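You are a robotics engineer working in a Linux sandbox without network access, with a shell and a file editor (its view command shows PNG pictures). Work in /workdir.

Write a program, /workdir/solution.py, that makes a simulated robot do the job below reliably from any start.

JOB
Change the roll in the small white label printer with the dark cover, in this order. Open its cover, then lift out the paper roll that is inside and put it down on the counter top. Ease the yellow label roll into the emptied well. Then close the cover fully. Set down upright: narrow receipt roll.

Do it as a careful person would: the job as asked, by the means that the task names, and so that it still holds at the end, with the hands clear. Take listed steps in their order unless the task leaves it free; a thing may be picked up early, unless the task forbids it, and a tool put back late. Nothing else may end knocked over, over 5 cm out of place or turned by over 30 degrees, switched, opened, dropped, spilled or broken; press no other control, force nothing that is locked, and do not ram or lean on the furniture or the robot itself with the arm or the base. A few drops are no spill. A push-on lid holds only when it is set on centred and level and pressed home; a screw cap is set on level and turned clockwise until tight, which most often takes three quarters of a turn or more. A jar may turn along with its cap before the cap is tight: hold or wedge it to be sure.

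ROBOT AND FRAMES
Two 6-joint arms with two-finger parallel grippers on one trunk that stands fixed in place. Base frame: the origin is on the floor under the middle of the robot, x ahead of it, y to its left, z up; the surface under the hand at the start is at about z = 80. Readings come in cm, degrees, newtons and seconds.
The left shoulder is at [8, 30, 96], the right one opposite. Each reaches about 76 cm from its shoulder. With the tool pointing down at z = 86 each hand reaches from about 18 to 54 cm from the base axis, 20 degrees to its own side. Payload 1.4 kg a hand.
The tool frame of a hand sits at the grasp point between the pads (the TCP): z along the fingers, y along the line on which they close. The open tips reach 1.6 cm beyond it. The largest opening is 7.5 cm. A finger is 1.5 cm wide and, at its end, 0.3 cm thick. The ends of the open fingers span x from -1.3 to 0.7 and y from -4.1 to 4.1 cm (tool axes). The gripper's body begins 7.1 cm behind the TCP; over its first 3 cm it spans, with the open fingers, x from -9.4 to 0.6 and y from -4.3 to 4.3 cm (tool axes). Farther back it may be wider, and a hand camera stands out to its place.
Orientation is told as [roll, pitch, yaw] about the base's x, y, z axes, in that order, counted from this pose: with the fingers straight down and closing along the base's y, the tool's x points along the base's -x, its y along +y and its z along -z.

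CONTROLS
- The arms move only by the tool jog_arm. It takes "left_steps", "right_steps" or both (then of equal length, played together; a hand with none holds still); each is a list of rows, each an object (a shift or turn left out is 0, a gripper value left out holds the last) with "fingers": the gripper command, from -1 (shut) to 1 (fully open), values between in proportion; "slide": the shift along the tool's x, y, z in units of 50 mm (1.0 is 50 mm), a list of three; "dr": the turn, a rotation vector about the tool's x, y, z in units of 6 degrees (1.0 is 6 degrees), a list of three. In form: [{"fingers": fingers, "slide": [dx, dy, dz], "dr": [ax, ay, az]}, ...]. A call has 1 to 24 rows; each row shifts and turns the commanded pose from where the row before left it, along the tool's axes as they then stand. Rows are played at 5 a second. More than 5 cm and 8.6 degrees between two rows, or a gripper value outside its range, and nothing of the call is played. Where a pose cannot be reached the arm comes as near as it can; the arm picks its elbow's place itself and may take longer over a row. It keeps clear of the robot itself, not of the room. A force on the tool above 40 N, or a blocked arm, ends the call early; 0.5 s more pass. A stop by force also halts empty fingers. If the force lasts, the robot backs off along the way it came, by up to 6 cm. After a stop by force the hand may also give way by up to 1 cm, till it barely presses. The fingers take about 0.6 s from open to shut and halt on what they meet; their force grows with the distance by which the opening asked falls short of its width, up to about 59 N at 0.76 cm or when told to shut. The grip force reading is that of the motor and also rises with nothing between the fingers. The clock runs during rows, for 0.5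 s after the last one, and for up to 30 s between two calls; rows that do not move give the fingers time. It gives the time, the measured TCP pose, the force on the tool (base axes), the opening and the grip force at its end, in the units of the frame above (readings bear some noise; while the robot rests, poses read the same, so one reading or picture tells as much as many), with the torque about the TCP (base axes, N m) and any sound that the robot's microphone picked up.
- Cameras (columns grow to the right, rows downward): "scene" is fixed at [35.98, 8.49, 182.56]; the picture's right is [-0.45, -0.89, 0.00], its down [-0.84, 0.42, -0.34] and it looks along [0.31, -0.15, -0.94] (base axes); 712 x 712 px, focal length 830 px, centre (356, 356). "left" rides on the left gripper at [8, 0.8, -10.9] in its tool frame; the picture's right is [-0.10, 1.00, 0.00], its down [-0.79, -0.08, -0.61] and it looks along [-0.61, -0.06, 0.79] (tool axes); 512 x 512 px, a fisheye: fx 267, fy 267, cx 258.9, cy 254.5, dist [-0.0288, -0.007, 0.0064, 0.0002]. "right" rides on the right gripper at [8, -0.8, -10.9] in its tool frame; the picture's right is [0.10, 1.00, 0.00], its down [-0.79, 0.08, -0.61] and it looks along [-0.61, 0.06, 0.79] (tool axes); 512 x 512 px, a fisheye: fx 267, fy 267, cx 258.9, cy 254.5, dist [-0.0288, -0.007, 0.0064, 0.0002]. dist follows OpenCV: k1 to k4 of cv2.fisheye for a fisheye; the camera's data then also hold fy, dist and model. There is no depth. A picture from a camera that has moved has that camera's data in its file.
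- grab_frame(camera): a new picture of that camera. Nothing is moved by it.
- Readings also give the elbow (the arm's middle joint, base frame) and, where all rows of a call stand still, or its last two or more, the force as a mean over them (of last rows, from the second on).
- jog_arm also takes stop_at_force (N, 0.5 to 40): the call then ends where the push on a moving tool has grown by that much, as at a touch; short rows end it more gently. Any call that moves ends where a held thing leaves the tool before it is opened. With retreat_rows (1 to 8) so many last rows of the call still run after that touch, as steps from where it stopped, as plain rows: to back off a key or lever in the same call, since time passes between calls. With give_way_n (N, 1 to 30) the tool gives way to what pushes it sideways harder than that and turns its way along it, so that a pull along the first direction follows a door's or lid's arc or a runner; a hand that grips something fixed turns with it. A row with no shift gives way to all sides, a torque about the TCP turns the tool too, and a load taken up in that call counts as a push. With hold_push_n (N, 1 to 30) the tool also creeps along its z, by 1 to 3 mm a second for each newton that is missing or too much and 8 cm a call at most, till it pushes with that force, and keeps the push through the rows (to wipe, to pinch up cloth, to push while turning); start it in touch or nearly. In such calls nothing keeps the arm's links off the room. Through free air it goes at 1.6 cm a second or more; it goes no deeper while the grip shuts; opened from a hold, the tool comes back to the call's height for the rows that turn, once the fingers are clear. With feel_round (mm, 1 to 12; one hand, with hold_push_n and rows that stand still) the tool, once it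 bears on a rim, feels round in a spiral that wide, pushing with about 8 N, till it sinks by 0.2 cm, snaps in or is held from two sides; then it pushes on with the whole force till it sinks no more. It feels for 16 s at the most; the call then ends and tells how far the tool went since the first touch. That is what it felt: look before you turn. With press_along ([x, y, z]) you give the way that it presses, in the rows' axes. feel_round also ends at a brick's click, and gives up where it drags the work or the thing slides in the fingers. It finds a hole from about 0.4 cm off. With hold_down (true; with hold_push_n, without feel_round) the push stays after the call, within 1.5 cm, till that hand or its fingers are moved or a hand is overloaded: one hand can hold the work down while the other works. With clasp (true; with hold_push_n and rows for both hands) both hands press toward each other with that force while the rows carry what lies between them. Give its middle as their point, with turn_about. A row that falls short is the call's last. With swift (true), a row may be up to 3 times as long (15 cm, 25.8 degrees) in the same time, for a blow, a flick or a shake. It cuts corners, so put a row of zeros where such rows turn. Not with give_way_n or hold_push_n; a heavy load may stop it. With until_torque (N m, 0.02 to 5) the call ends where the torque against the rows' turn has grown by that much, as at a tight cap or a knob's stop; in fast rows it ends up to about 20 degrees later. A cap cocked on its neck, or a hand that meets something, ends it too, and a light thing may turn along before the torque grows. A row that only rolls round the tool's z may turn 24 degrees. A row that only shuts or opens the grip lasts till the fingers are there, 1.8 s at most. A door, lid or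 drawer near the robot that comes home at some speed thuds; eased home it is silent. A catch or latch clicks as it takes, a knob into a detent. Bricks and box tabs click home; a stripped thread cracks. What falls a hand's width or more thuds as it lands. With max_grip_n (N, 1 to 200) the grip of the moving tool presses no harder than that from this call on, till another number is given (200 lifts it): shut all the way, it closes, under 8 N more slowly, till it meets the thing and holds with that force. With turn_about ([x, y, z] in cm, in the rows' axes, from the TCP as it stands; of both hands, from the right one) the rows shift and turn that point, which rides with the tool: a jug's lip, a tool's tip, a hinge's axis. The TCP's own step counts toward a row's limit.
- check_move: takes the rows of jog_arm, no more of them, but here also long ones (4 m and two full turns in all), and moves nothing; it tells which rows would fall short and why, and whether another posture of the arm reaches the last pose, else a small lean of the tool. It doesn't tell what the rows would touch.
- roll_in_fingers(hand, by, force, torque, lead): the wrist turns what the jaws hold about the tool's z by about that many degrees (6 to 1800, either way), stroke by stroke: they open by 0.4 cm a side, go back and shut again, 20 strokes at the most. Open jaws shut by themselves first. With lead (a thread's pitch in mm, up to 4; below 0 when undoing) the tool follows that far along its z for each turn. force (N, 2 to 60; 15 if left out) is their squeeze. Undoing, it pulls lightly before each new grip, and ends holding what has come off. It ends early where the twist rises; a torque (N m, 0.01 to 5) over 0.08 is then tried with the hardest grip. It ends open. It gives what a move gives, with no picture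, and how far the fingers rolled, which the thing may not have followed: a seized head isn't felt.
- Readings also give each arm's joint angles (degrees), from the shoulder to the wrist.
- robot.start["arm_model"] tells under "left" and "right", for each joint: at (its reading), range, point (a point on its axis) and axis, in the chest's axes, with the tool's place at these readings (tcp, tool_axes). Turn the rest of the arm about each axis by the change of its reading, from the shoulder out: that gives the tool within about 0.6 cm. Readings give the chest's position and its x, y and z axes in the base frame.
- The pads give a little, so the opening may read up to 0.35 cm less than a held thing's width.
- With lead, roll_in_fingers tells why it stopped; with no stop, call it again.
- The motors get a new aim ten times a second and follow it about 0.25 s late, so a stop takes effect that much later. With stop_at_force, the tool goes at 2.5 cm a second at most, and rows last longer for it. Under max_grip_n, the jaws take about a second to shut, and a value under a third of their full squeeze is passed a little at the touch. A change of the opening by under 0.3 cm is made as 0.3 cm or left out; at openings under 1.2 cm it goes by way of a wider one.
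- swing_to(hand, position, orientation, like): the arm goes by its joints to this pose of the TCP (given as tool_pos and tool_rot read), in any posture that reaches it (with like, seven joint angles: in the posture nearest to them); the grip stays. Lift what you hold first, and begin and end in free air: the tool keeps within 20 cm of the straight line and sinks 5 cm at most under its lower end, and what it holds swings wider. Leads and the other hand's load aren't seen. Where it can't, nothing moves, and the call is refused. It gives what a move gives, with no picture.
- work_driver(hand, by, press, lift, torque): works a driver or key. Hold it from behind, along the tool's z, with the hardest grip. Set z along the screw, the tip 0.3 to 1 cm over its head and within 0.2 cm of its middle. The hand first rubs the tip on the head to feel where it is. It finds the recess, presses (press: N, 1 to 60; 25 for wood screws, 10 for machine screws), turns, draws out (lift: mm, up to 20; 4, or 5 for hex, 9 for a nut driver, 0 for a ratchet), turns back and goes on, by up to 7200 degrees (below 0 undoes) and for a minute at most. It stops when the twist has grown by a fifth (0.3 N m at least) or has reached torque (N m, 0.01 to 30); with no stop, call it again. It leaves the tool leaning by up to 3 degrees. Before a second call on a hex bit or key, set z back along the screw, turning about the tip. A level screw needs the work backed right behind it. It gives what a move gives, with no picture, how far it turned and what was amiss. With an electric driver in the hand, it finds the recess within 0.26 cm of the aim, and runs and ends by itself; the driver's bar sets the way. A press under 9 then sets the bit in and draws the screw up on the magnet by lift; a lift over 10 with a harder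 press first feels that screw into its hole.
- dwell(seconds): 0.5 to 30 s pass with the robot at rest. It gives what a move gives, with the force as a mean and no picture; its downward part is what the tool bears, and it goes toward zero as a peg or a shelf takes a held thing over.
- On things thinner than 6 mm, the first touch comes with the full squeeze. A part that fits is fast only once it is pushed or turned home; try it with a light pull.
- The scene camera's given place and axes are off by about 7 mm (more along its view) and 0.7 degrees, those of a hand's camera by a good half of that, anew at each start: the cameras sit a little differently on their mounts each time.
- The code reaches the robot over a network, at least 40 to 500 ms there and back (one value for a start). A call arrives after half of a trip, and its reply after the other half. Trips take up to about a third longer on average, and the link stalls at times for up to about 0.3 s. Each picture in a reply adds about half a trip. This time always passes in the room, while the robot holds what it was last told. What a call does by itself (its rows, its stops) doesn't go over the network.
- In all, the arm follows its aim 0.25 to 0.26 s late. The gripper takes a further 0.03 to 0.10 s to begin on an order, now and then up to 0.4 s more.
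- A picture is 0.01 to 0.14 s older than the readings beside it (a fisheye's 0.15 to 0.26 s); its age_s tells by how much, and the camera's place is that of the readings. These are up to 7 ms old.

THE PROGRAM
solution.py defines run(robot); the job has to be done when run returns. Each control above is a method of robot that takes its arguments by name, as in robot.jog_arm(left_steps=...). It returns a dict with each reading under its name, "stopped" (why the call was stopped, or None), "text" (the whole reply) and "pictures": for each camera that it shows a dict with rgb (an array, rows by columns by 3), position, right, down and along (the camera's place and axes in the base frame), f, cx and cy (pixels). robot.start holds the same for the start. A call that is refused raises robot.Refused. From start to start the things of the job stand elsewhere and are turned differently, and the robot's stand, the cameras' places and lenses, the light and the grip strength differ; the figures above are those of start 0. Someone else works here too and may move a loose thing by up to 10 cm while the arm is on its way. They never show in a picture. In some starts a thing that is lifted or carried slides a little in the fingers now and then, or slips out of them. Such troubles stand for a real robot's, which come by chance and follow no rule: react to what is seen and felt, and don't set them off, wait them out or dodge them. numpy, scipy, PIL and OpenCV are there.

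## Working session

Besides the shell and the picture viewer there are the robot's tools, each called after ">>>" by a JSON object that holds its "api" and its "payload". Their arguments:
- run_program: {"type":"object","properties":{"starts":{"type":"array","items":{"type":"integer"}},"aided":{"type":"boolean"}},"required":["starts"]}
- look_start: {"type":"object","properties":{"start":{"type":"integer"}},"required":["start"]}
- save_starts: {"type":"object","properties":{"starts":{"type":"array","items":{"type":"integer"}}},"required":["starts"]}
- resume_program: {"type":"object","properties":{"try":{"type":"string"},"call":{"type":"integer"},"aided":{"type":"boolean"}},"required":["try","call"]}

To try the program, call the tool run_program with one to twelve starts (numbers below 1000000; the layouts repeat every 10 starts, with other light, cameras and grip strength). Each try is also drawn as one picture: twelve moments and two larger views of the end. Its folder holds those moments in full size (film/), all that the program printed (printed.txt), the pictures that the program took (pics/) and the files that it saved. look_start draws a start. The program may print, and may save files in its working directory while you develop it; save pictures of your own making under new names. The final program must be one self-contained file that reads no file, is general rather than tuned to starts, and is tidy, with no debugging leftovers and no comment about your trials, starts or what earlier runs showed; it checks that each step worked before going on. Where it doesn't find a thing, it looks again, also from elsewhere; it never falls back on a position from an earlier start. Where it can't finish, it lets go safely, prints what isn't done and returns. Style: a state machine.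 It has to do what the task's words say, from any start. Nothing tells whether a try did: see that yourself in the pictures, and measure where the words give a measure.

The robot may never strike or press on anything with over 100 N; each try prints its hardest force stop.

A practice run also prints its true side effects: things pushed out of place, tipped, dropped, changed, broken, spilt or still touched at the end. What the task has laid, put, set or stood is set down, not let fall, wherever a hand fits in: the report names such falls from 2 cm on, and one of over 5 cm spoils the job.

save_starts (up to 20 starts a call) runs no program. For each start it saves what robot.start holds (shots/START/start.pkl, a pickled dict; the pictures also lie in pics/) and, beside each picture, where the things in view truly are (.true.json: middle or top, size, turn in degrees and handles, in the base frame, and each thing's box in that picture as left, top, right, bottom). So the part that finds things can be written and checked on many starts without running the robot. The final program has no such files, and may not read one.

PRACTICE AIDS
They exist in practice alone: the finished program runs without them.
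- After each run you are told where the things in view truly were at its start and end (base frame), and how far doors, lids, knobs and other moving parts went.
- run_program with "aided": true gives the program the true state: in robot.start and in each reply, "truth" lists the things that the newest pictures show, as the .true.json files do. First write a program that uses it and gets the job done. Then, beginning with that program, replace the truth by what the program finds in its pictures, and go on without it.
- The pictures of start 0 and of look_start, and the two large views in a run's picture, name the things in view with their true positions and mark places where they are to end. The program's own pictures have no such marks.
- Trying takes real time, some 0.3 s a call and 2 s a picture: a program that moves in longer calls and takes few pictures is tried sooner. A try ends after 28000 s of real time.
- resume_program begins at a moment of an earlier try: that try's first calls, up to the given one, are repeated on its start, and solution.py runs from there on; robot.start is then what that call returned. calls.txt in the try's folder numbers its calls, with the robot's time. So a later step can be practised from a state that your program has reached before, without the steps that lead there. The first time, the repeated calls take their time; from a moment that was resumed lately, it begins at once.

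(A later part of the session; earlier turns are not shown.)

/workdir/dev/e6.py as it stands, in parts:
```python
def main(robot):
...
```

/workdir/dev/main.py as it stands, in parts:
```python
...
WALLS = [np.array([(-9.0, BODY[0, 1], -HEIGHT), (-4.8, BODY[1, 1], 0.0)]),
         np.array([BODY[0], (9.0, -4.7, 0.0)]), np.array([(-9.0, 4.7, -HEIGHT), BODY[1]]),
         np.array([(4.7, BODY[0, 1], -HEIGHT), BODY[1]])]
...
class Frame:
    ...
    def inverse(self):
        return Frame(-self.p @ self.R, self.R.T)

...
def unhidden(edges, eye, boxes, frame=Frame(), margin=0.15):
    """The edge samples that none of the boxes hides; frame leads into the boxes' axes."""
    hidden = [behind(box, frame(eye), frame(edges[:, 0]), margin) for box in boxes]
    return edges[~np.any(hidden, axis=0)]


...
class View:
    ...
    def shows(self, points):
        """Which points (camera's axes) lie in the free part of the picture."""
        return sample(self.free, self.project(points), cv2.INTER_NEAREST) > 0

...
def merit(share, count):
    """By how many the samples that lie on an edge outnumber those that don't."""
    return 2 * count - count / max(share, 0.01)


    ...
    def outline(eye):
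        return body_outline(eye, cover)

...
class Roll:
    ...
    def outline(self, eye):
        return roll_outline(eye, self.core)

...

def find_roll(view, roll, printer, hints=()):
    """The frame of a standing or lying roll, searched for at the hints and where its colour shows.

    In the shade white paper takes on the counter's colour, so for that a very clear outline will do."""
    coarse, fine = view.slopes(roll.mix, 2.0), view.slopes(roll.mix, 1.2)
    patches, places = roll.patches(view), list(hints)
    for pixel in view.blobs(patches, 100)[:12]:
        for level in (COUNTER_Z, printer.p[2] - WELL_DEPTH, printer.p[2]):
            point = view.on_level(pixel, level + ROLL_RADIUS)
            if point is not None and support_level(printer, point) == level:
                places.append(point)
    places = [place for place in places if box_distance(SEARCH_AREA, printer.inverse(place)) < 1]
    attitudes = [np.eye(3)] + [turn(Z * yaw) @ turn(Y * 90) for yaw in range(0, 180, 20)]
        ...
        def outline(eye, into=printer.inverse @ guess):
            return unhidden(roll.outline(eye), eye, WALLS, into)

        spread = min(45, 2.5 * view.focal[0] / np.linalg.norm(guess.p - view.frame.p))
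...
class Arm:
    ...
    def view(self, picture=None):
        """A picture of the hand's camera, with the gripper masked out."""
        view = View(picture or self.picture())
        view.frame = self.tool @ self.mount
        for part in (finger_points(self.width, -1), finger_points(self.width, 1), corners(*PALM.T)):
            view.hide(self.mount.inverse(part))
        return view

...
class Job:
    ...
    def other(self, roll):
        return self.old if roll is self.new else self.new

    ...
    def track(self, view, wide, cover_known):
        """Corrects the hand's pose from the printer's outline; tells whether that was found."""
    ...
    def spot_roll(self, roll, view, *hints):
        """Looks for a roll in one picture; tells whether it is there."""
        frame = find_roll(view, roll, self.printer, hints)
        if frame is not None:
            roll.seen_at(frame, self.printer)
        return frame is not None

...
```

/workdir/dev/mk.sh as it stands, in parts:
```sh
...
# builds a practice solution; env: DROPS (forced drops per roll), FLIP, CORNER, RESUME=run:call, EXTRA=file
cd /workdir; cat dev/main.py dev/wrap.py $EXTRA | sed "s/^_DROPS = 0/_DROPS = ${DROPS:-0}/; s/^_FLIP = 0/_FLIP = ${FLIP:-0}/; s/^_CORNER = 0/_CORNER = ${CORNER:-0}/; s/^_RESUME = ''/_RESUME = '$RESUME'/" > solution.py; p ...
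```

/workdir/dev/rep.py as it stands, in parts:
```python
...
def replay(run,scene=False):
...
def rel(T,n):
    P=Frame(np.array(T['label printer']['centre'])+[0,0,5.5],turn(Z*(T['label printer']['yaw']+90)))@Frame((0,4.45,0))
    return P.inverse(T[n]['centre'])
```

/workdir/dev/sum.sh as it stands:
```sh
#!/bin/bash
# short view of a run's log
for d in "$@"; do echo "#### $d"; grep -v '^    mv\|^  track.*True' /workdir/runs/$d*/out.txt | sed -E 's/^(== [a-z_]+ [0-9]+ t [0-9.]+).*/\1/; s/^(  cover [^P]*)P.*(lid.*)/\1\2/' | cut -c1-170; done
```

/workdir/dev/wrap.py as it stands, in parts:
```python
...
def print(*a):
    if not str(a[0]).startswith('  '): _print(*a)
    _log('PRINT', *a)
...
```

>>> {"api": "run_program", "payload": {"starts": [82,51,53,54], "aided": true}}

```text
start 82: the program ran to its end; ended at 359 s after 210 calls; force stops 0; side effects: label printer roll was dropped, not set down; yellow label roll was let fall 6 cm into its place; picture: runs/035_start82/film.png
truly, at the start (base frame, cm): label printer lid middle [70.6, -10.6, 92.2], turned to -0.0 degrees (shut 0.0, open 79.0); narrow receipt roll middle [72.0, -10.6, 88.2], turned 90.0 degrees; sales counter top top [64.5, 30.0, 80.0], turned -90.0 degrees; yellow label roll middle [42.8, -16.3, 82.2], turned -121.0 degrees; bundle of void invoices middle [43.5, 42.0, 80.3], turned -90.0 degrees; fresh ribbon cassette middle [40.5, -54.0, 81.4], turned -90.0 degrees; label printer print key middle [65.8, -21.4, 91.7], slid to -0.0 (shut 0.0, open 0.4); label printer middle [72.0, -15.0, 85.5], turned -90.0 degrees; sales counter third upper drawer middle [47.9, -3.5, 61.9], slid to 0.0 (shut 0.0, open 28.5); wad of banknotes middle [42.5, 68.0, 80.5], turned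 -90.0 degrees; receipt printer lid middle [76.1, 16.9, 90.2], turned to -0.0 degrees (shut 0.0, open 79.0); receipt printer print key middle [72.3, 7.1, 89.7], slid to -0.0 (shut 0.0, open 0.4); uv note checker power switch middle [79.7, 33.0, 94.5], turned to -7.0 degrees (shut -7.0, open 7.0); dot matrix invoice printer lid middle [75.8, -47.8, 95.0], turned to -0.0 degrees (shut 0.0, open 79.0); banknote counter start key middle [69.3, 57.6, 95.7], slid to -0.0 (shut 0.0, open 0.4); uv note checker middle [76.8, 40.0, 87.0], turned -90.0 degrees
truly, at the end (base frame, cm): label printer lid middle [70.6, -10.6, 92.2], turned to -0.0 degrees (shut 0.0, open 79.0); narrow receipt roll middle [55.4, -0.3, 82.2], turned 120.0 degrees; sales counter top top [64.5, 30.0, 80.0], turned -90.0 degrees; yellow label roll middle [72.3, -10.4, 88.2], turned -157.0 degrees; bundle of void invoices middle [43.5, 42.0, 80.3], turned -90.0 degrees; receipt printer print key middle [72.3, 7.1, 89.7], slid to -0.0 (shut 0.0, open 0.4); label printer print key middle [65.8, -21.4, 91.8], slid to -0.0 (shut 0.0, open 0.4); label printer middle [72.0, -15.0, 85.5], turned -90.0 degrees; receipt printer lid middle [76.1, 16.9, 90.2], turned to -0.0 degrees (shut 0.0, open 79.0); receipt printer power switch middle [82.0, 5.6, 89.5], turned to -7.0 degrees (shut -7.0, open 7.0); receipt printer middle [77.5, 13.0, 84.5], turned -90.0 degrees; label printer power switch middle [77.5, -22.9, 91.5], turned to -7.0 degrees (shut -7.0, open 7.0); sales counter third upper drawer middle [47.9, -3.5, 61.9], slid to 0.0 (shut 0.0, open 28.5); wad of banknotes middle [42.5, 68.0, 80.5], turned -90.0 degrees; uv note checker power switch middle [79.7, 33.0, 94.5], turned to -7.0 degrees (shut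 -7.0, open 7.0); banknote counter start key middle [69.3, 57.6, 95.7], slid to -0.0 (shut 0.0, open 0.4)
truly, parts that move: label printer lid turns from 0 (shut) to 79 (open) degrees: -0 at the start, -0 to 82.9 on the way, -0 at the end; label printer print key slides from 0 (shut) to 4 (open) mm: -0 at the start, -0 to -0 on the way, -0 at the end; sales counter third upper drawer slides from 0 (shut) to 285 (open) mm: 0 at the start, 0 to 0 on the way, 0 at the end; receipt printer lid turns from 0 (shut) to 79 (open) degrees: -0 at the start, -0 to -0 on the way, -0 at the end; receipt printer print key slides from 0 (shut) to 4 (open) mm: -0 at the start, -0 to -0 on the way, -0 at the end; uv note checker power switch turns from -7 (shut) to 7 (open) degrees: -7 at the start, -7 to -7 on the way, -7 at the end; dot matrix invoice printer lid turns from 0 (shut) to 79 (open) degrees: -0 at the start, -0 to -0 on the way, -0 at the end; banknote counter start key slides from 0 (shut) to 4 (open) mm: -0 at the start, -0 to -0 on the way, -0 at the end
take_roll: the move was cut short (injected drop)
recover: the old roll is not in the fingers
load_roll: the move was cut short (injected drop)
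recover: the yellow roll is not in the fingers
The roll is changed and the cover is shut.

start 51: the program ran to its end; ended at 219 s after 148 calls; force stops 0; side effects: receipt printer roll tipped; receipt printer roll was dropped, not set down; narrow receipt roll was let fall 13 cm into its place; picture: runs/035_start51/film.png
truly, at the start (base frame, cm): label printer lid middle [60.6, -20.6, 92.2], turned to -0.0 degrees (shut 0.0, open 79.0); narrow receipt roll middle [62.0, -20.6, 88.2], turned 90.0 degrees; sales counter top top [54.5, 20.0, 80.0], turned -90.0 degrees; yellow label roll middle [44.7, -31.5, 82.2], turned 144.0 degrees; label printer well top [62.0, -20.6, 86.0], turned -90.0 degrees; bundle of void invoices middle [33.5, 32.0, 80.3], turned -90.0 degrees; label printer print key middle [55.8, -31.4, 91.7], slid to -0.0 (shut 0.0, open 0.4); label printer middle [62.0, -25.0, 85.5], turned -90.0 degrees; banknote counter start key middle [59.3, 47.6, 95.7], slid to -0.0 (shut 0.0, open 0.4); label printer power switch middle [67.5, -32.9, 91.5], turned to -7.0 degrees (shut -7.0, open 7.0); wad of banknotes middle [32.5, 58.0, 80.5], turned -90.0 degrees; uv note checker middle [66.8, 30.0, 87.0], turned -90.0 degrees; uv note checker power switch middle [69.7, 23.0, 94.5], turned to -7.0 degrees (shut -7.0, open 7.0); receipt printer lid middle [66.1, 6.9, 90.2], turned to -0.0 degrees (shut 0.0, open 79.0); receipt printer print key middle [62.3, -2.9, 89.7], slid to -0.0 (shut 0.0, open 0.4); fresh ribbon cassette middle [30.5, -64.0, 81.4], turned -90.0 degrees
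truly, at the end (base frame, cm): label printer lid middle [67.2, -20.5, 98.7], turned to 82.6 degrees (shut 0.0, open 79.0); narrow receipt roll middle [48.8, -25.9, 82.0], turned 37.0 degrees; sales counter top top [54.5, 20.0, 80.0], turned -90.0 degrees; yellow label roll middle [44.7, -31.5, 82.2], turned 144.0 degrees; label printer well top [62.0, -20.6, 86.0], turned -90.0 degrees; bundle of void invoices middle [33.5, 32.0, 80.3], turned -90.0 degrees; label printer print key middle [55.8, -31.4, 91.8], slid to -0.0 (shut 0.0, open 0.4); label printer power switch middle [67.5, -32.9, 91.5], turned to -7.0 degrees (shut -7.0, open 7.0); label printer middle [62.0, -25.0, 85.5], turned -90.0 degrees; banknote counter start key middle [59.3, 47.6, 95.7], slid to -0.0 (shut 0.0, open 0.4); wad of banknotes middle [32.5, 58.0, 80.5], turned -90.0 degrees; receipt printer print key middle [62.3, -2.9, 89.7], slid to -0.0 (shut 0.0, open 0.4); uv note checker middle [66.8, 30.0, 87.0], turned -90.0 degrees; uv note checker power switch middle [69.7, 23.0, 94.5], turned to -7.0 degrees (shut -7.0, open 7.0); receipt printer power switch middle [72.0, -4.4, 89.5], turned to -7.0 degrees (shut -7.0, open 7.0); receipt printer lid middle [66.1, 6.9, 90.2], turned to -0.0 degrees (shut 0.0, open 79.0)
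truly, parts that move: label printer lid turns from 0 (shut) to 79 (open) degrees: -0 at the start, -0 to 82.6 on the way, 82.6 at the end; label printer print key slides from 0 (shut) to 4 (open) mm: -0 at the start, -0 to -0 on the way, -0 at the end; banknote counter start key slides from 0 (shut) to 4 (open) mm: -0 at the start, -0 to -0 on the way, -0 at the end; label printer power switch turns from -7 (shut) to 7 (open) degrees: -7 at the start, -7 to -7 on the way, -7 at the end; uv note checker power switch turns from -7 (shut) to 7 (open) degrees: -7 at the start, -7 to -7 on the way, -7 at the end; receipt printer lid turns from 0 (shut) to 79 (open) degrees: -0 at the start, -0 to -0 on the way, -0 at the end; receipt printer print key slides from 0 (shut) to 4 (open) mm: -0 at the start, -0 to -0 on the way, -0 at the end; dot matrix invoice printer lid turns from 0 (shut) to 79 (open) degrees: -0 at the start, -0 to -0 on the way, -0 at the end
stand_roll: the move was cut short (injected drop)
recover: the old roll is not in the fingers
take_roll: the old roll is not where it was
take_roll: the old roll is not where it was
take_roll: the old roll is not where it was
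take_roll: the old roll is not where it was
take_roll: the old roll is not where it was
take_roll: the old roll is not where it was
take_roll: the old roll is not where it was
Not done: stand the old roll on the counter; put the yellow roll into the well; close the cover

start 53: the program ran to its end; ended at 236 s after 143 calls; force stops 0; side effects: none; picture: runs/035_start53/film.png
truly, at the start (base frame, cm): label printer lid middle [60.6, -20.6, 92.2], turned to -0.0 degrees (shut 0.0, open 79.0); narrow receipt roll middle [62.0, -20.6, 88.2], turned 90.0 degrees; sales counter top top [54.5, 20.0, 80.0], turned -90.0 degrees; yellow label roll middle [40.5, -19.1, 82.2], turned -112.0 degrees; label printer well top [62.0, -20.6, 86.0], turned -90.0 degrees; bundle of void invoices middle [33.5, 32.0, 80.3], turned -90.0 degrees; label printer print key middle [55.8, -31.4, 91.7], slid to -0.0 (shut 0.0, open 0.4); label printer middle [62.0, -25.0, 85.5], turned -90.0 degrees; banknote counter start key middle [59.3, 47.6, 95.7], slid to -0.0 (shut 0.0, open 0.4); label printer power switch middle [67.5, -32.9, 91.5], turned to -7.0 degrees (shut -7.0, open 7.0); uv note checker middle [66.8, 30.0, 87.0], turned -90.0 degrees; wad of banknotes middle [32.5, 58.0, 80.5], turned -90.0 degrees; uv note checker power switch middle [69.7, 23.0, 94.5], turned to -7.0 degrees (shut -7.0, open 7.0); receipt printer lid middle [66.1, 6.9, 90.2], turned to -0.0 degrees (shut 0.0, open 79.0); receipt printer print key middle [62.3, -2.9, 89.7], slid to -0.0 (shut 0.0, open 0.4); fresh ribbon cassette middle [30.5, -64.0, 81.4], turned -90.0 degrees
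truly, at the end (base frame, cm): label printer lid middle [60.6, -20.6, 92.2], turned to -0.0 degrees (shut 0.0, open 79.0); narrow receipt roll middle [42.9, 1.9, 82.2], turned 138.0 degrees; sales counter top top [54.5, 20.0, 80.0], turned -90.0 degrees; yellow label roll middle [62.2, -20.5, 88.2], turned -148.0 degrees; label printer well top [62.0, -20.6, 86.0], turned -90.0 degrees; bundle of void invoices middle [33.5, 32.0, 80.3], turned -90.0 degrees; receipt printer print key middle [62.3, -2.9, 89.7], slid to -0.0 (shut 0.0, open 0.4); receipt printer lid middle [66.1, 6.9, 90.2], turned to -0.0 degrees (shut 0.0, open 79.0); banknote counter start key middle [59.3, 47.6, 95.7], slid to -0.0 (shut 0.0, open 0.4); receipt printer middle [67.5, 3.0, 84.5], turned -90.0 degrees; wad of banknotes middle [32.5, 58.0, 80.5], turned -90.0 degrees; uv note checker middle [66.8, 30.0, 87.0], turned -90.0 degrees; receipt printer power switch middle [72.0, -4.4, 89.5], turned to -7.0 degrees (shut -7.0, open 7.0); uv note checker power switch middle [69.7, 23.0, 94.5], turned to -7.0 degrees (shut -7.0, open 7.0); label printer middle [62.0, -25.0, 85.5], turned -90.0 degrees; label printer print key middle [55.8, -31.4, 91.8], slid to -0.0 (shut 0.0, open 0.4)
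truly, parts that move: label printer lid turns from 0 (shut) to 79 (open) degrees: -0 at the start, -0 to 83 on the way, -0 at the end; label printer print key slides from 0 (shut) to 4 (open) mm: -0 at the start, -0 to -0 on the way, -0 at the end; banknote counter start key slides from 0 (shut) to 4 (open) mm: -0 at the start, -0 to -0 on the way, -0 at the end; label printer power switch turns from -7 (shut) to 7 (open) degrees: -7 at the start, -7 to -7 on the way, -7 at the end; uv note checker power switch turns from -7 (shut) to 7 (open) degrees: -7 at the start, -7 to -7 on the way, -7 at the end; receipt printer lid turns from 0 (shut) to 79 (open) degrees: -0 at the start, -0 to -0 on the way, -0 at the end; receipt printer print key slides from 0 (shut) to 4 (open) mm: -0 at the start, -0 to -0 on the way, -0 at the end; receipt printer power switch turns from -7 (shut) to 7 (open) degrees: -7 at the start, -7 to -7 on the way, -7 at the end
take_roll: the move was cut short (injected drop)
recover: the old roll is not in the fingers
load_roll: the move was cut short (injected drop)
recover: the yellow roll is not in the fingers
The roll is changed and the cover is shut.

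start 54: the program ran to its end; ended at 278 s after 155 calls; force stops 0; side effects: receipt printer roll tipped; label printer roll was dropped, not set down; yellow label roll was let fall 6 cm into its place; picture: runs/035_start54/film.png
truly, at the start (base frame, cm): label printer lid middle [60.6, -15.6, 92.2], turned to -0.0 degrees (shut 0.0, open 79.0); narrow receipt roll middle [62.0, -15.6, 88.2], turned 90.0 degrees; sales counter top top [54.5, 25.0, 80.0], turned -90.0 degrees; yellow label roll middle [43.0, -9.8, 82.2], turned -70.0 degrees; label printer well top [62.0, -15.6, 86.0], turned -90.0 degrees; bundle of void invoices middle [33.5, 37.0, 80.3], turned -90.0 degrees; label printer print key middle [55.8, -26.4, 91.7], slid to -0.0 (shut 0.0, open 0.4); label printer middle [62.0, -20.0, 85.5], turned -90.0 degrees; label printer power switch middle [67.5, -27.9, 91.5], turned to -7.0 degrees (shut -7.0, open 7.0); uv note checker power switch middle [69.7, 28.0, 94.5], turned to -7.0 degrees (shut -7.0, open 7.0); uv note checker middle [66.8, 35.0, 87.0], turned -90.0 degrees; banknote counter start key middle [59.3, 52.6, 95.7], slid to -0.0 (shut 0.0, open 0.4); fresh ribbon cassette middle [30.5, -59.0, 81.4], turned -90.0 degrees; receipt printer lid middle [66.1, 11.9, 90.2], turned to -0.0 degrees (shut 0.0, open 79.0); wad of banknotes middle [32.5, 63.0, 80.5], turned -90.0 degrees; dot matrix invoice printer lid middle [65.8, -52.8, 95.0], turned to -0.0 degrees (shut 0.0, open 79.0)
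truly, at the end (base frame, cm): 
truly, parts that move: label printer lid turns from 0 (shut) to 79 (open) degrees: -0 at the start, -0 to 84 on the way, 84 at the end; label printer print key slides from 0 (shut) to 4 (open) mm: -0 at the start, -0 to -0 on the way, -0 at the end; label printer power switch turns from -7 (shut) to 7 (open) degrees: -7 at the start, -7 to -7 on the way, -7 at the end; uv note checker power switch turns from -7 (shut) to 7 (open) degrees: -7 at the start, -7 to -7 on the way, -7 at the end; banknote counter start key slides from 0 (shut) to 4 (open) mm: -0 at the start, -0 to -0 on the way, -0 at the end; receipt printer lid turns from 0 (shut) to 79 (open) degrees: -0 at the start, -0 to -0 on the way, -0 at the end; dot matrix invoice printer lid turns from 0 (shut) to 79 (open) degrees: -0 at the start, -0 to -0 on the way, -0 at the end; receipt printer print key slides from 0 (shut) to 4 (open) mm: -0 at the start, -0 to -0 on the way, -0 at the end
stand_roll: the move was cut short (injected drop)
recover: the old roll is not in the fingers
load_roll: the move was cut short (injected drop)
recover: the yellow roll is not in the fingers
The roll is changed and the cover is shut.
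```

```bash
cd /workdir; dev/sum.sh 035_start51 035_start54; ls runs/035_start54 runs/035_start54/film
```

```text
#### 035_start51
== survey 0 t 0
  cover 0.2 0.55/31 lid -0.0
== pry_cover 5 t 9.0
  cover 11.4 0.69/38 lid 11.5
== swing_cover 16 t 23.2
  track 31 False 0.44/74 [1.3 0.9 -2.2 4.1 5.6 -1.1]
  cover 82.5 0.53/37 lid 82.6
== take_roll 31 t 48.6
  spot 33 old roll hand True 1.00/22 [0.1 0.0 -2.7] up true [0.0 -0.1 -2.8] tilt 0
  spot 36 old roll hand True 0.95/36 [0.1 0.0 -2.7] up true [0.0 -0.1 -2.8] tilt 0
== stand_roll 41 t 66.9
  spot 43 yellow roll scene True 0.82/49 [-17.8 -10.4 -8.9] up true [-17.3 -10.9 -8.8] tilt 0
  choose 44 [-16.8 24.1 -7.7] tilt 50 yaw 42
DROP old roll [-15.0 3.6 4.2]
PRINT stand_roll: the move was cut short (injected drop)
== recover 45 t 73.8
PRINT recover: the old roll is not in the fingers
== recover 45 t 73.8
== survey 47 t 77.0
  cover 82.6 0.57/40 lid 82.6
== take_roll 52 t 83.0
  spot 54 old roll hand True 1.00/60 [-13.1 -5.4 -8.9] LYING -54 true [-13.2 -5.3 -9.0] tilt 90
  choose 55 [-14.1 -6.1 -8.6] tilt 42 yaw 36
  spot 58 old roll hand False 0.57/24 true [-13.2 -5.3 -9.0] tilt 90
PRINT take_roll: the old roll is not where it was
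== recover 58 t 90.9
== survey 59 t 93.9
  cover 82.7 0.57/40 lid 82.6
== take_roll 64 t 100.2
  spot 66 old roll hand True 0.91/42 [-13.1 -5.4 -8.9] LYING -53 true [-13.2 -5.3 -9.0] tilt 90
  choose 67 [-13.1 -5.4 -8.6] tilt 42 yaw 21
  spot 70 old roll hand True 0.67/31 [-13.0 -5.3 -8.9] LYING -52 true [-13.2 -5.3 -9.0] tilt 90
  spot 72 old roll hand False 0.60/25 true [-13.2 -5.3 -9.0] tilt 90
PRINT take_roll: the old roll is not where it was
== recover 72 t 110.7
== survey 73 t 114.5
  cover 82.6 0.57/40 lid 82.6
== take_roll 78 t 120.4
  spot 80 old roll hand True 0.91/42 [-13.1 -5.4 -8.9] LYING -52 true [-13.2 -5.3 -9.0] tilt 90
  choose 81 [-13.1 -5.4 -8.6] tilt 42 yaw 22
  spot 84 old roll hand True 0.70/32 [-13.0 -5.3 -8.9] LYING -51 true [-13.2 -5.3 -9.0] tilt 90
  spot 86 old roll hand False 0.55/24 true [-13.2 -5.3 -9.0] tilt 90
PRINT take_roll: the old roll is not where it was
== recover 86 t 130.7
== survey 87 t 134.3
  cover 82.7 0.57/39 lid 82.6
== take_roll 92 t 140.4
  spot 94 old roll hand True 0.96/44 [-13.1 -5.4 -8.9] LYING -53 true [-13.2 -5.3 -9.0] tilt 90
  choose 95 [-13.1 -5.4 -8.6] tilt 42 yaw 22
  spot 98 old roll hand True 0.65/30 [-12.4 -5.0 -9.2] LYING -47 true [-13.2 -5.3 -9.0] tilt 90
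  spot 100 old roll hand False 1.00/10 true [-13.2 -5.3 -9.0] tilt 90
PRINT take_roll: the old roll is not where it was
== recover 100 t 150.9
== survey 101 t 154.6
  cover 82.7 0.57/40 lid 82.6
== take_roll 106 t 160.6
  spot 108 old roll hand True 0.83/38 [-13.1 -5.4 -8.8] LYING -52 true [-13.2 -5.3 -9.0] tilt 90
  choose 109 [-14.2 -5.9 -8.5] tilt 42 yaw 23
  spot 112 old roll hand False 0.61/28 true [-13.2 -5.3 -9.0] tilt 90
PRINT take_roll: the old roll is not where it was
== recover 112 t 168.5
== survey 113 t 171.4
  cover 82.7 0.56/39 lid 82.6
== take_roll 118 t 177.4
  spot 120 old roll hand True 0.91/42 [-13.1 -5.4 -8.9] LYING -52 true [-13.2 -5.3 -9.0] tilt 90
  choose 121 [-13.1 -5.4 -8.6] tilt 42 yaw 22
  spot 124 old roll hand True 0.67/31 [-13.1 -5.3 -8.9] LYING -51 true [-13.2 -5.3 -9.0] tilt 90
  spot 126 old roll hand False 0.57/26 true [-13.2 -5.3 -9.0] tilt 90
PRINT take_roll: the old roll is not where it was
== recover 126 t 187.8
== survey 127 t 191.4
  cover 82.8 0.57/40 lid 82.6
== take_roll 132 t 197.3
  spot 134 old roll hand True 0.78/36 [-13.1 -5.4 -8.9] LYING -52 true [-13.2 -5.3 -9.0] tilt 90
  choose 135 [-14.2 -5.8 -8.6] tilt 42 yaw 22
  spot 138 old roll hand True 0.67/31 [-12.9 -5.3 -9.0] LYING -52 true [-13.2 -5.3 -9.0] tilt 90
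  spot 140 old roll hand False 0.49/20 true [-13.2 -5.3 -9.0] tilt 90
PRINT take_roll: the old roll is not where it was
== recover 140 t 207.1
== survey 141 t 210.7
  cover 82.7 0.57/40 lid 82.6
== give_up 146 t 216.6
PRINT Not done: stand the old roll on the counter; put the yellow roll into the well; close the cover
END P[62.0,-25.0,85.5]/0.0 W[48.8,-25.9,82.0]/90 Y[44.7,-31.5,82.2]/0 lid 82.6 cpu 27 calls 147
#### 035_start54
== survey 0 t 0
  cover 0.4 0.56/32 lid -0.0
== pry_cover 5 t 9.4
  cover 11.4 0.80/44 lid 11.3
== swing_cover 16 t 25.5
  cover 83.8 0.61/43 lid 84.0
== take_roll 31 t 53.0
  spot 33 old roll hand True 1.00/24 [0.1 0.0 -2.7] up true [0.0 0.1 -2.8] tilt 0
  spot 36 old roll hand True 0.92/36 [0.0 0.0 -2.7] up true [0.0 0.1 -2.8] tilt 0
== stand_roll 42 t 74.3
DROP old roll [-13.8 -0.1 6.0]
PRINT stand_roll: the move was cut short (injected drop)
== recover 43 t 78.9
PRINT recover: the old roll is not in the fingers
== recover 43 t 78.9
== survey 45 t 82.2
  cover 83.9 0.61/43 lid 84.0
== take_roll 50 t 88.6
  spot 52 old roll hand True 0.88/53 [-17.2 -0.1 -8.8] up true [-17.2 -0.1 -8.8] tilt 180
  choose 53 [-17.2 0.0 -7.6] tilt 50 yaw 86
  spot 56 old roll hand True 1.00/60 [-17.2 -0.1 -8.7] up true [-17.2 -0.1 -8.8] tilt 180
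  spot 58 old roll hand True 0.95/57 [-17.2 -0.0 -8.7] up true [-17.2 -0.1 -8.8] tilt 180
== stand_roll 61 t 108.6
  spot 62 yellow roll scene True 0.97/58 [-19.1 5.8 -8.9] up true [-19.0 5.8 -8.8] tilt 0
  choose 63 [-19.8 26.2 -7.5] tilt 50 yaw 49
  seat 65 [1.2 0.0 0.6] 50 -> None 0.57/24 None true [-20.3 26.5 -4.6] tilt 178
  track 65 False 0.00/0 [-1.0 0.6 0.5 -0.5 -5.7 0.5]
  track 72 False 0.00/0 [-1.0 0.6 0.5 -0.5 -5.7 0.5]
  spot 72 old roll hand True 0.98/59 [-19.7 25.9 -9.3] up true [-20.3 26.6 -8.7] tilt 178
== take_roll 72 t 126.1
  spot 74 yellow roll hand True 0.82/49 [-18.9 5.9 -8.9] up true [-19.0 5.8 -8.8] tilt 0
  choose 75 [-18.8 5.9 -7.7] tilt 50 yaw 29
  spot 78 yellow roll hand True 0.80/48 [-18.9 5.8 -8.8] up true [-19.0 5.8 -8.8] tilt 0
  spot 80 yellow roll hand True 0.90/54 [-18.8 5.8 -8.7] up true [-19.0 5.8 -8.8] tilt 0
== load_roll 84 t 147.2
  seat 85 [0.7 0.0 0.7] 49 -> None 0.76/32 None true [-19.0 5.8 -8.8] tilt 0
  seat 87 [0.7 0.0 0.7] 49 -> [0.8 -0.0 0.6] 48 0.79/33 [-4.5 0.1 6.7] true [-19.0 5.8 -8.8] tilt 0
  seat 89 [0.8 -0.0 0.6] 48 -> [0.8 -0.0 0.6] 52 0.79/33 [-0.2 0.1 3.7] true [-19.0 5.8 -8.8] tilt 0
DROP yellow roll [0.1 0.2 4.4]
PRINT load_roll: the move was cut short (injected drop)
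== recover 90 t 159.1
PRINT recover: the yellow roll is not in the fingers
== recover 90 t 159.1
== survey 92 t 162.5
  cover 84.1 0.64/45 lid 84.0
== take_roll 97 t 170.1
  spot 99 yellow roll hand True 0.86/30 [0.6 -0.2 -2.8] up true [-19.0 5.8 -8.8] tilt 0
  spot 102 yellow roll hand True 0.80/32 [0.3 -0.2 -2.7] up true [-19.0 5.8 -8.8] tilt 0
== load_roll 109 t 193.9
  seat 110 [1.0 0.0 0.5] 50 -> [1.2 -0.0 0.2] 49 0.79/33 [-4.7 -0.2 3.9] true [-19.0 5.8 -8.8] tilt 0
  seat 112 [1.2 -0.0 0.2] 49 -> [1.2 -0.0 0.3] 50 0.88/37 [-5.0 -0.1 5.2] true [-19.0 5.8 -8.8] tilt 0
  seat 116 [1.2 -0.0 0.3] 50 -> [1.2 -0.0 0.3] 50 0.90/38 [-0.5 -0.1 2.8] true [-19.0 5.8 -8.8] tilt 0
  spot 126 yellow roll hand True 0.86/36 [0.3 0.0 -2.8] up true [-19.0 5.8 -8.8] tilt 0
  cover 84.0 0.67/47 lid 84.0
== draw_cover 128 t 224.1
  cover 2.8 0.53/29 lid 84.0
== latch_cover 135 t 245.1
   ! 147 ['heard: click']
  cover 0.3 0.59/33 lid 84.0
== check 150 t 270.1
  track 152 False 0.00/0 [-1.2 0.6 1.3 -1.1 -4.6 0.5]
  spot 152 old roll hand True 0.95/57 [-20.2 25.1 -8.1] up true [-20.3 26.6 -8.7] tilt 178
PRINT The roll is changed and the cover is shut.
END P[62.0,-20.0,85.5]/0.0 W[41.7,11.0,82.3]/178 Y[43.0,-9.8,82.2]/0 lid 84.0 cpu 11 calls 153
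runs/035_start54:
calls.txt
film
film.png
out.txt
pics
printed.txt
rec.pkl
solution.py

runs/035_start54/film:
00_0s.png
01_19s.png
02_43s.png
03_65s.png
04_82s.png
05_100s.png
06_117s.png
07_145s.png
08_163s.png
09_194s.png
10_242s.png
11_278s.png
```

View /workdir/runs/035_start54/film.png

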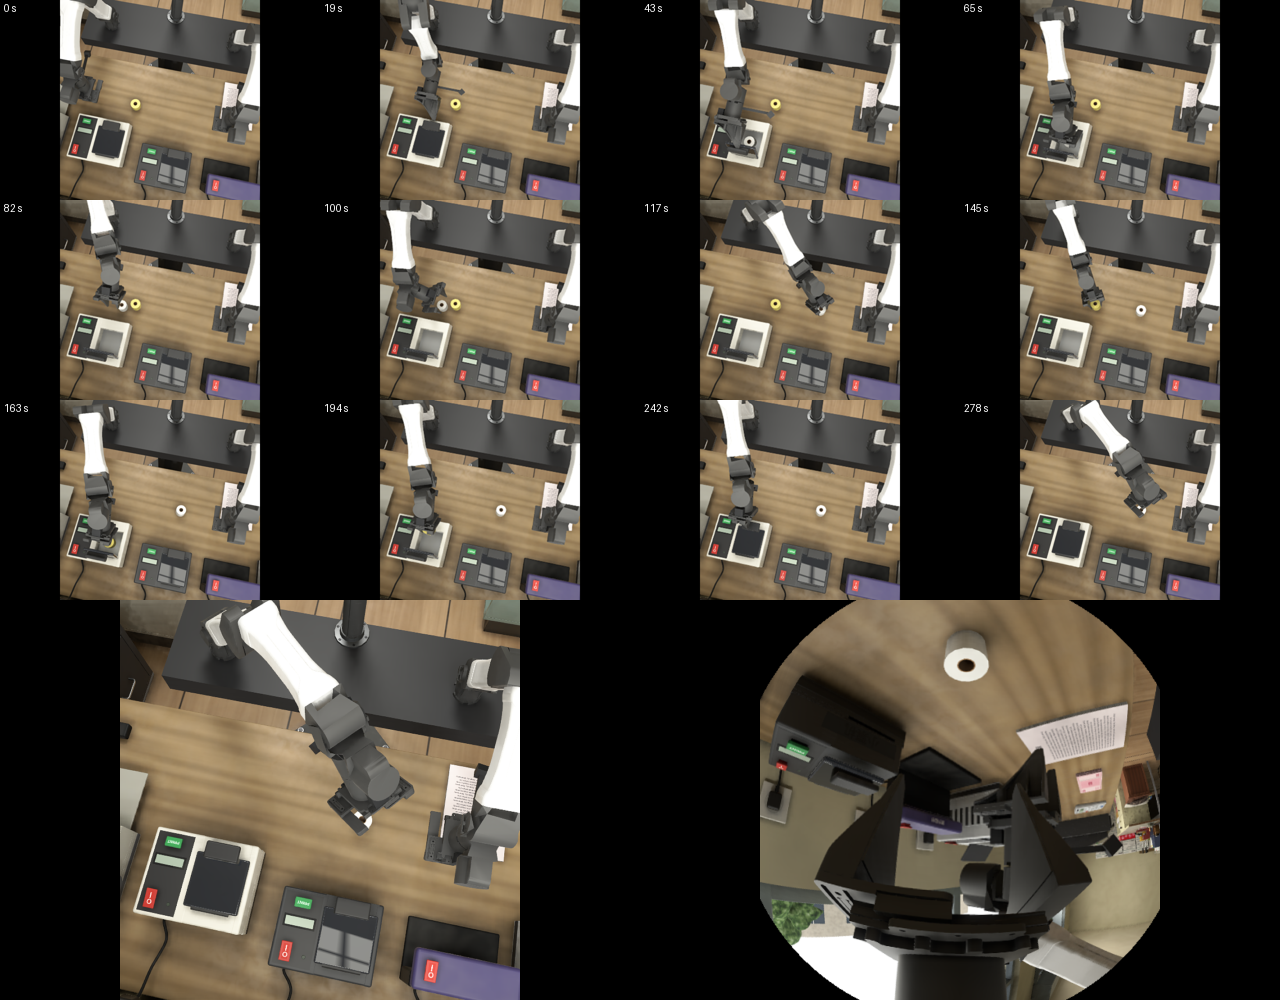

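```bash
cd /workdir/dev; cat t24.py; cat rep.py; python3 t24.py 035_start51 54 58 70 72 84 86
```

```text
from rep import *
run=sys.argv[1];ims=[]
st,calls=pickle.load(open(f'../runs/{run}/rec.pkl','rb'))
for n in map(int,sys.argv[2:]):
    pic=list(calls[n-1][2]['pictures'].values())[0]
    ims.append(cv2.resize(pic['rgb'][:,:,::-1].copy(),(640,640),interpolation=cv2.INTER_CUBIC))
cv2.imwrite('/tmp/a.png',np.hstack(ims))
import os; os.environ['OMP_NUM_THREADS']=os.environ['OPENBLAS_NUM_THREADS']='1'
import pickle,sys,glob,main
from main import *
cv2.setNumThreads(1)
np.set_printoptions(precision=1,suppress=True,linewidth=220)
def replay(run,scene=False):
    "yields (call no, job, picture, truth, ok) with the job's pose tracked"
    st,calls=pickle.load(open(glob.glob(f'../runs/{run}*/rec.pkl')[0],'rb'))
    R=type("R",(),{"start":st});j=Job(R);j.printer=find_printer(View(st['pictures']['scene']),0)
    j.arm=a=Arm(R,'right');T={t['name']:t for t in st.get('truth',[])};first=True
    for i,(n,k,r) in enumerate(calls):
        for t in r.get('truth',[]):T[t['name']]=t
        if n=='jog_arm':a.reply=r
        elif n=='grab_frame' and k['camera']=='right':
            pic=r['pictures']['right'];j.cover=T['label printer lid']['now'] if T else 0
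            a.picture=lambda:pic
            ok=j.track(a.view(),first,True);first=False
            yield i+1,j,pic,T,ok
        elif n=='grab_frame' and scene: yield i+1,j,r['pictures']['scene'],T,None
def paint(view,edges,img=None,col=(0,255,0)):
    S=2
    if img is None: img=cv2.resize((255*(view.rgb/255)**.6).astype('u1'),None,fx=S,fy=S,interpolation=cv2.INTER_CUBIC)
    for p in view.project(edges[:,0]): cv2.circle(img,tuple(((p+.5)*S).astype(int)),1,col,-1)
    return img
def rel(T,n):
    P=Frame(np.array(T['label printer']['centre'])+[0,0,5.5],turn(Z*(T['label printer']['yaw']+90)))@Frame((0,4.45,0))
    return P.inverse(T[n]['centre'])
```

View /tmp/a.png

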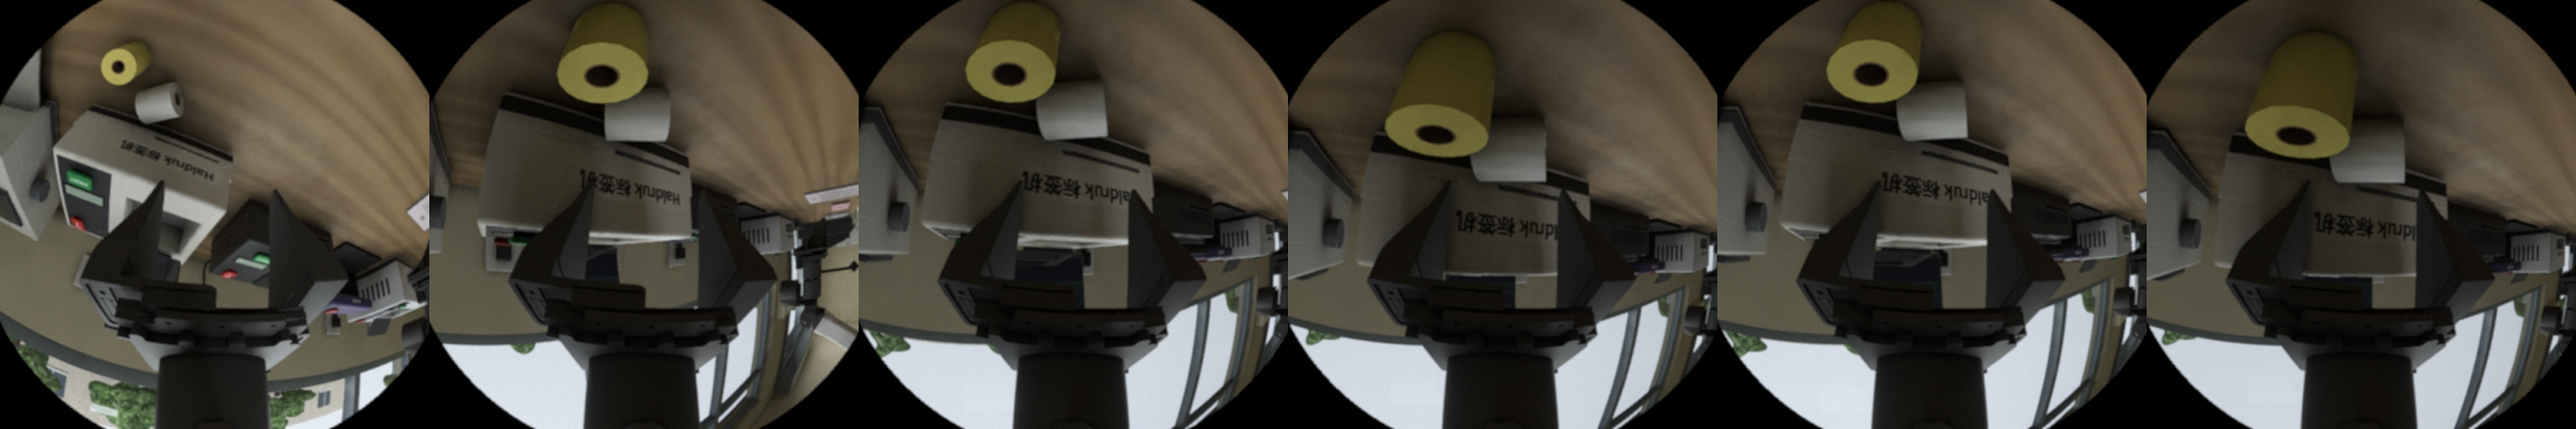

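```bash
cd /workdir; python3 - <<'EOF'
p='dev/main.py'
s=open(p).read()
old='''def find_roll(view, roll, printer, hints=()):
    """The frame of a standing or lying roll, searched for at the hints and where its colour shows.

    In the shade white paper takes on the counter's colour, so for that a very clear outline will do."""
'''
new='''def find_roll(view, roll, printer, hints=(), screens=()):
    """The frame of a standing or lying roll, searched for at the hints and where its colour shows.

    screens are boxes in the printer's frame that may hide a part of it.
    In the shade white paper takes on the counter's colour, so for that a very clear outline will do."""
'''
assert old in s; s=s.replace(old,new)
old='''            return unhidden(roll.outline(eye), eye, WALLS, into)
'''
new='''            return unhidden(roll.outline(eye), eye, (*WALLS, *screens), into)
'''
assert old in s; s=s.replace(old,new)
old='''        frame = find_roll(view, roll, self.printer, hints)
        if frame is not None:
'''
new='''        other = self.other(roll)
        placed = other.frame is not None and other is not self.held
        screens = [self.printer.inverse(other.frame.p) + [[-1.9], [1.9]]] if placed else []
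        frame = find_roll(view, roll, self.printer, hints, screens)
        if frame is not None:
'''
assert old in s; s=s.replace(old,new)
open(p,'w').write(s)
EOF
cd dev; cat > t26.py <<'EOF'
from rep import *
import main
last=[]
_f=main.fit_outline
def f(*a,**k):
    r=_f(*a,**k); last.append(r); return r
main.fit_outline=f
for n,j,pic,T,ok in replay('035_start51'):
    if n in (54,58,70,72,84,86,98,100,112,124,126,138,140):
        v=j.arm.view(); j.track(v,False,True)
        hint=j.printer(rel(T,'narrow receipt roll'))
        out=[]
        for h in (None,1.9,2.2):
            last.clear()
            scr=[] if h is None else [rel(T,'yellow label roll')+[[-h],[h]]]
            fr=find_roll(v,j.old,j.printer,[hint],scr)
            b=max(last,key=lambda r:merit(r[1],r[2]))
            out.append('%.2f/%d %s'%(b[1],b[2],None if fr is None else j.printer.inverse(fr.p)-rel(T,'narrow receipt roll')))
        print(n,ok,out)
EOF
python3 t26.py
```

```text
54 True ['1.00/60 [ 0.1 -0.   0.1]', '1.00/60 [ 0.1 -0.   0.1]', '1.00/60 [ 0.1 -0.   0.1]']
58 True ['0.57/24 None', '0.71/24 [-0.1 -0.1  0.2]', '0.86/24 [-0.1 -0.1  0.2]']
70 True ['0.67/31 [0.2 0.  0.1]', '0.75/30 [0.2 0.  0.1]', '0.81/29 [0.1 0.  0.2]']
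72 True ['0.60/25 None', '0.60/25 None', '0.67/24 [0.1 0.  0.2]']
84 True ['0.70/32 [0.2 0.1 0.1]', '0.78/31 [0.  0.  0.2]', '0.81/29 [-0.  -0.   0.2]']
86 True ['0.55/24 None', '0.59/22 None', '0.67/22 [ 0.  -0.   0.2]']
98 True ['0.67/31 [0.3 0.1 0. ]', '0.75/30 [0.2 0.  0.1]', '0.83/30 [0.1 0.  0.1]']
100 True ['1.00/10 None', '1.00/10 None', '0.69/24 [-0.  -0.   0.2]']
112 True ['0.63/29 [ 0.5  0.2 -0. ]', '0.71/27 [ 0.1 -0.   0.2]', '0.77/27 [ 0.1 -0.   0.2]']
124 True ['0.70/32 [0.2 0.1 0.1]', '0.75/30 [-0.  -0.   0.2]', '0.81/29 [-0.  -0.   0.2]']
126 True ['0.52/22 None', '0.80/24 [ 0.  -0.   0.2]', '0.92/24 [ 0.  -0.   0.2]']
138 True ['0.67/31 [0.3 0.1 0. ]', '0.79/31 [0.2 0.1 0.1]', '0.78/31 [0.2 0.1 0.1]']
140 True ['0.54/25 None', '0.89/25 [ 0.2 -0.1  0.1]', '0.96/23 [ 0.2 -0.1  0.1]']
```

```bash
cd /workdir; sed -i 's/screens = \[self.printer.inverse(other.frame.p) + \[\[-1.9\], \[1.9\]\]\] if placed else \[\]/screens = [self.printer.inverse(other.frame.p) + [[-ROLL_RADIUS], [ROLL_RADIUS]]] if placed else []/' dev/main.py; grep -n "screens = " dev/main.py; dev/sum.sh 035_start82 035_start53 | grep -v "^  seat\|^  cover"
```

```text
991:        screens = [self.printer.inverse(other.frame.p) + [[-ROLL_RADIUS], [ROLL_RADIUS]]] if placed else []
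#### 035_start82
== survey 0 t 0
== pry_cover 5 t 9.9
== swing_cover 16 t 25.6
== take_roll 31 t 52.7
  spot 33 old roll hand True 1.00/34 [0.1 0.0 -2.7] up true [0.0 -0.0 -2.8] tilt 0
  spot 36 old roll hand True 1.00/34 [0.1 0.0 -2.7] up true [0.0 -0.0 -2.8] tilt 0
DROP old roll [-4.0 -0.3 6.3]
PRINT take_roll: the move was cut short (injected drop)
== recover 42 t 75.8
PRINT recover: the old roll is not in the fingers
== recover 42 t 75.8
== survey 44 t 78.9
== take_roll 49 t 85.6
  spot 51 old roll hand True 1.00/34 [-1.0 -1.1 -2.7] up true [-1.1 -1.0 -2.8] tilt 0
  spot 54 old roll hand True 1.00/31 [-1.0 -1.1 -2.7] up true [-1.1 -1.0 -2.8] tilt 0
  centred true [-0.1 -0.6 -2.8] tilt 0
  spot 63 old roll hand True 1.00/36 [-0.0 -0.6 -2.7] up true [-0.1 -0.6 -2.8] tilt 0
== stand_roll 70 t 122.6
  spot 72 yellow roll scene True 0.93/56 [-29.3 -5.7 -8.8] up true [-29.2 -5.8 -8.8] tilt 0
  choose 73 [-16.8 10.1 -7.3] tilt 54 yaw 30
  spot 81 old roll hand True 0.77/46 [-16.5 10.3 -8.7] up true [-16.6 10.2 -8.8] tilt 0
== take_roll 81 t 138.7
  spot 83 yellow roll hand True 0.85/11 [-29.0 -5.8 -9.0] up true [-29.2 -5.8 -8.8] tilt 0
  choose 84 [-28.8 -5.8 -7.5] tilt 54 yaw 19
  spot 87 yellow roll hand True 0.83/50 [-28.9 -5.8 -8.9] up true [-29.2 -5.8 -8.8] tilt 0
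  spot 89 yellow roll hand True 0.92/55 [-29.0 -5.7 -9.0] up true [-29.2 -5.8 -8.8] tilt 0
== load_roll 93 t 158.5
DROP yellow roll [0.5 0.4 6.2]
PRINT load_roll: the move was cut short (injected drop)
== recover 97 t 168.5
PRINT recover: the yellow roll is not in the fingers
== recover 97 t 168.5
== survey 99 t 171.5
== take_roll 104 t 178.6
  spot 106 yellow roll hand True 1.00/18 [-1.3 0.6 -2.9] LYING -4 true [-1.4 0.6 -3.0] tilt 90
  spot 109 yellow roll hand False 1.00/13 true [-1.4 0.6 -3.0] tilt 90
== load_roll 114 t 195.9
== stand_roll 115 t 195.9
  spot 117 old roll scene True 0.67/40 [-16.6 10.3 -8.8] up true [-16.6 10.2 -8.8] tilt 0
  choose 119 [-22.9 -7.3 -6.9] tilt 54 yaw 78
  spot 130 yellow roll hand True 0.75/45 [-22.8 -7.0 -9.0] LYING 77 true [-22.8 -7.1 -9.0] tilt 90
== take_roll 130 t 218.5
  spot 132 yellow roll hand True 0.83/38 [-22.7 -7.0 -9.0] LYING 77 true [-22.8 -7.1 -9.0] tilt 90
  choose 133 [-22.7 -7.0 -8.7] tilt -10 yaw 78
  spot 136 yellow roll hand True 0.96/44 [-22.8 -7.0 -9.0] LYING 78 true [-22.8 -7.1 -9.0] tilt 90
  spot 138 yellow roll hand True 0.93/56 [-22.8 -7.0 -9.0] LYING 78 true [-22.8 -7.1 -9.0] tilt 90
== load_roll 141 t 237.7
== stand_roll 142 t 237.7
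  spot 143 old roll scene True 0.67/40 [-16.6 10.3 -8.8] up true [-16.6 10.2 -8.8] tilt 0
  choose 144 [-19.9 -10.0 -8.3] tilt 54 yaw 10
  spot 152 yellow roll hand True 0.85/51 [-20.2 -10.2 -9.0] up true [-20.5 -10.4 -8.8] tilt 0
== take_roll 152 t 253.4
  spot 154 yellow roll hand True 0.82/49 [-20.3 -10.4 -9.0] up true [-20.5 -10.4 -8.8] tilt 0
  choose 155 [-20.2 -10.3 -7.5] tilt 54 yaw 10
  spot 158 yellow roll hand True 0.85/51 [-20.2 -10.3 -8.9] up true [-20.5 -10.4 -8.8] tilt 0
  spot 160 yellow roll hand True 0.95/57 [-20.2 -10.3 -8.9] up true [-20.5 -10.4 -8.8] tilt 0
== load_roll 163 t 271.5
  spot 180 yellow roll hand True 0.90/36 [0.5 0.3 -2.8] up true [0.3 0.2 -2.8] tilt 0
== draw_cover 182 t 301.0
== latch_cover 189 t 323.2
   ! 202 ['heard: click']
== check 205 t 352.7
  spot 207 old roll hand True 0.78/47 [-16.5 10.3 -8.8] up true [-16.6 10.2 -8.8] tilt 0
PRINT The roll is changed and the cover is shut.
END P[72.0,-15.0,85.5]/0.0 W[55.4,-0.3,82.2]/0 Y[72.3,-10.4,88.2]/0 lid -0.0 cpu 17 calls 208
#### 035_start53
== survey 0 t 0
== pry_cover 5 t 8.8
== swing_cover 16 t 23.5
== take_roll 31 t 49.3
  spot 33 old roll hand True 1.00/11 [0.0 0.0 -2.7] up true [0.0 -0.1 -2.8] tilt 0
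  spot 36 old roll hand True 0.92/36 [0.1 0.0 -2.7] up true [0.0 -0.1 -2.8] tilt 0
DROP old roll [-1.9 -0.3 4.8]
PRINT take_roll: the move was cut short (injected drop)
== recover 41 t 69.4
PRINT recover: the old roll is not in the fingers
== recover 41 t 69.4
== survey 43 t 72.4
== take_roll 50 t 84.6
  spot 52 old roll hand True 1.00/20 [-0.4 -0.1 -2.7] up true [-0.4 -0.1 -2.8] tilt 0
  spot 55 old roll hand True 0.95/36 [-0.5 -0.2 -2.7] up true [-0.4 -0.1 -2.8] tilt 0
== stand_roll 61 t 103.6
  spot 63 yellow roll scene False 0.50/30 true [-21.5 1.4 -8.8] tilt 0
  choose 64 [-19.8 22.1 -7.9] tilt 50 yaw 42
  track 66 False 0.00/0 [0.4 1.4 0.2 0.6 -0.2 -0.9]
  track 72 False 0.00/0 [0.4 1.4 0.2 0.6 -0.2 -0.9]
  spot 72 old roll hand True 0.85/51 [-19.6 22.5 -8.6] up true [-19.1 22.4 -8.8] tilt 0
== take_roll 72 t 120.0
  spot 74 yellow roll hand True 0.82/49 [-21.4 1.5 -8.9] up true [-21.5 1.4 -8.8] tilt 0
  choose 75 [-21.2 1.6 -7.7] tilt 50 yaw 20
  spot 78 yellow roll hand True 0.80/48 [-21.3 1.5 -8.8] up true [-21.5 1.4 -8.8] tilt 0
  spot 80 yellow roll hand True 0.92/55 [-21.3 1.5 -8.8] up true [-21.5 1.4 -8.8] tilt 0
== load_roll 83 t 137.5
DROP yellow roll [-8.2 0.1 7.1]
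PRINT load_roll: the move was cut short (injected drop)
== recover 85 t 143.3
PRINT recover: the yellow roll is not in the fingers
== recover 85 t 143.3
== survey 87 t 146.3
== take_roll 92 t 152.5
  spot 94 yellow roll hand False 0.45/10 true [-12.1 0.1 -8.8] tilt 0
  spot 95 yellow roll scene True 0.78/47 [-12.1 0.2 -8.8] up true [-12.1 0.1 -8.8] tilt 0
  choose 96 [-13.1 -0.1 -7.6] tilt 50 yaw 14
  spot 99 yellow roll hand True 0.88/53 [-12.0 0.1 -8.7] up true [-12.1 0.1 -8.8] tilt 0
  spot 101 yellow roll hand True 0.95/57 [-12.0 0.1 -8.7] up true [-12.1 0.1 -8.8] tilt 0
== load_roll 104 t 170.0
  spot 119 yellow roll hand True 0.90/38 [0.4 0.1 -2.7] up true [0.2 0.1 -2.8] tilt 0
== draw_cover 121 t 194.7
== latch_cover 127 t 212.7
   ! 135 ['heard: click']
== check 138 t 229.2
  track 140 False 1.00/28 [0.2 1.2 0.3 0.4 -0.1 -0.9]
  spot 140 old roll hand True 0.87/52 [-19.6 22.5 -8.6] up true [-19.1 22.4 -8.8] tilt 0
PRINT The roll is changed and the cover is shut.
END P[62.0,-25.0,85.5]/0.0 W[42.9,1.9,82.2]/0 Y[62.2,-20.5,88.2]/0 lid -0.0 cpu 11 calls 141
```

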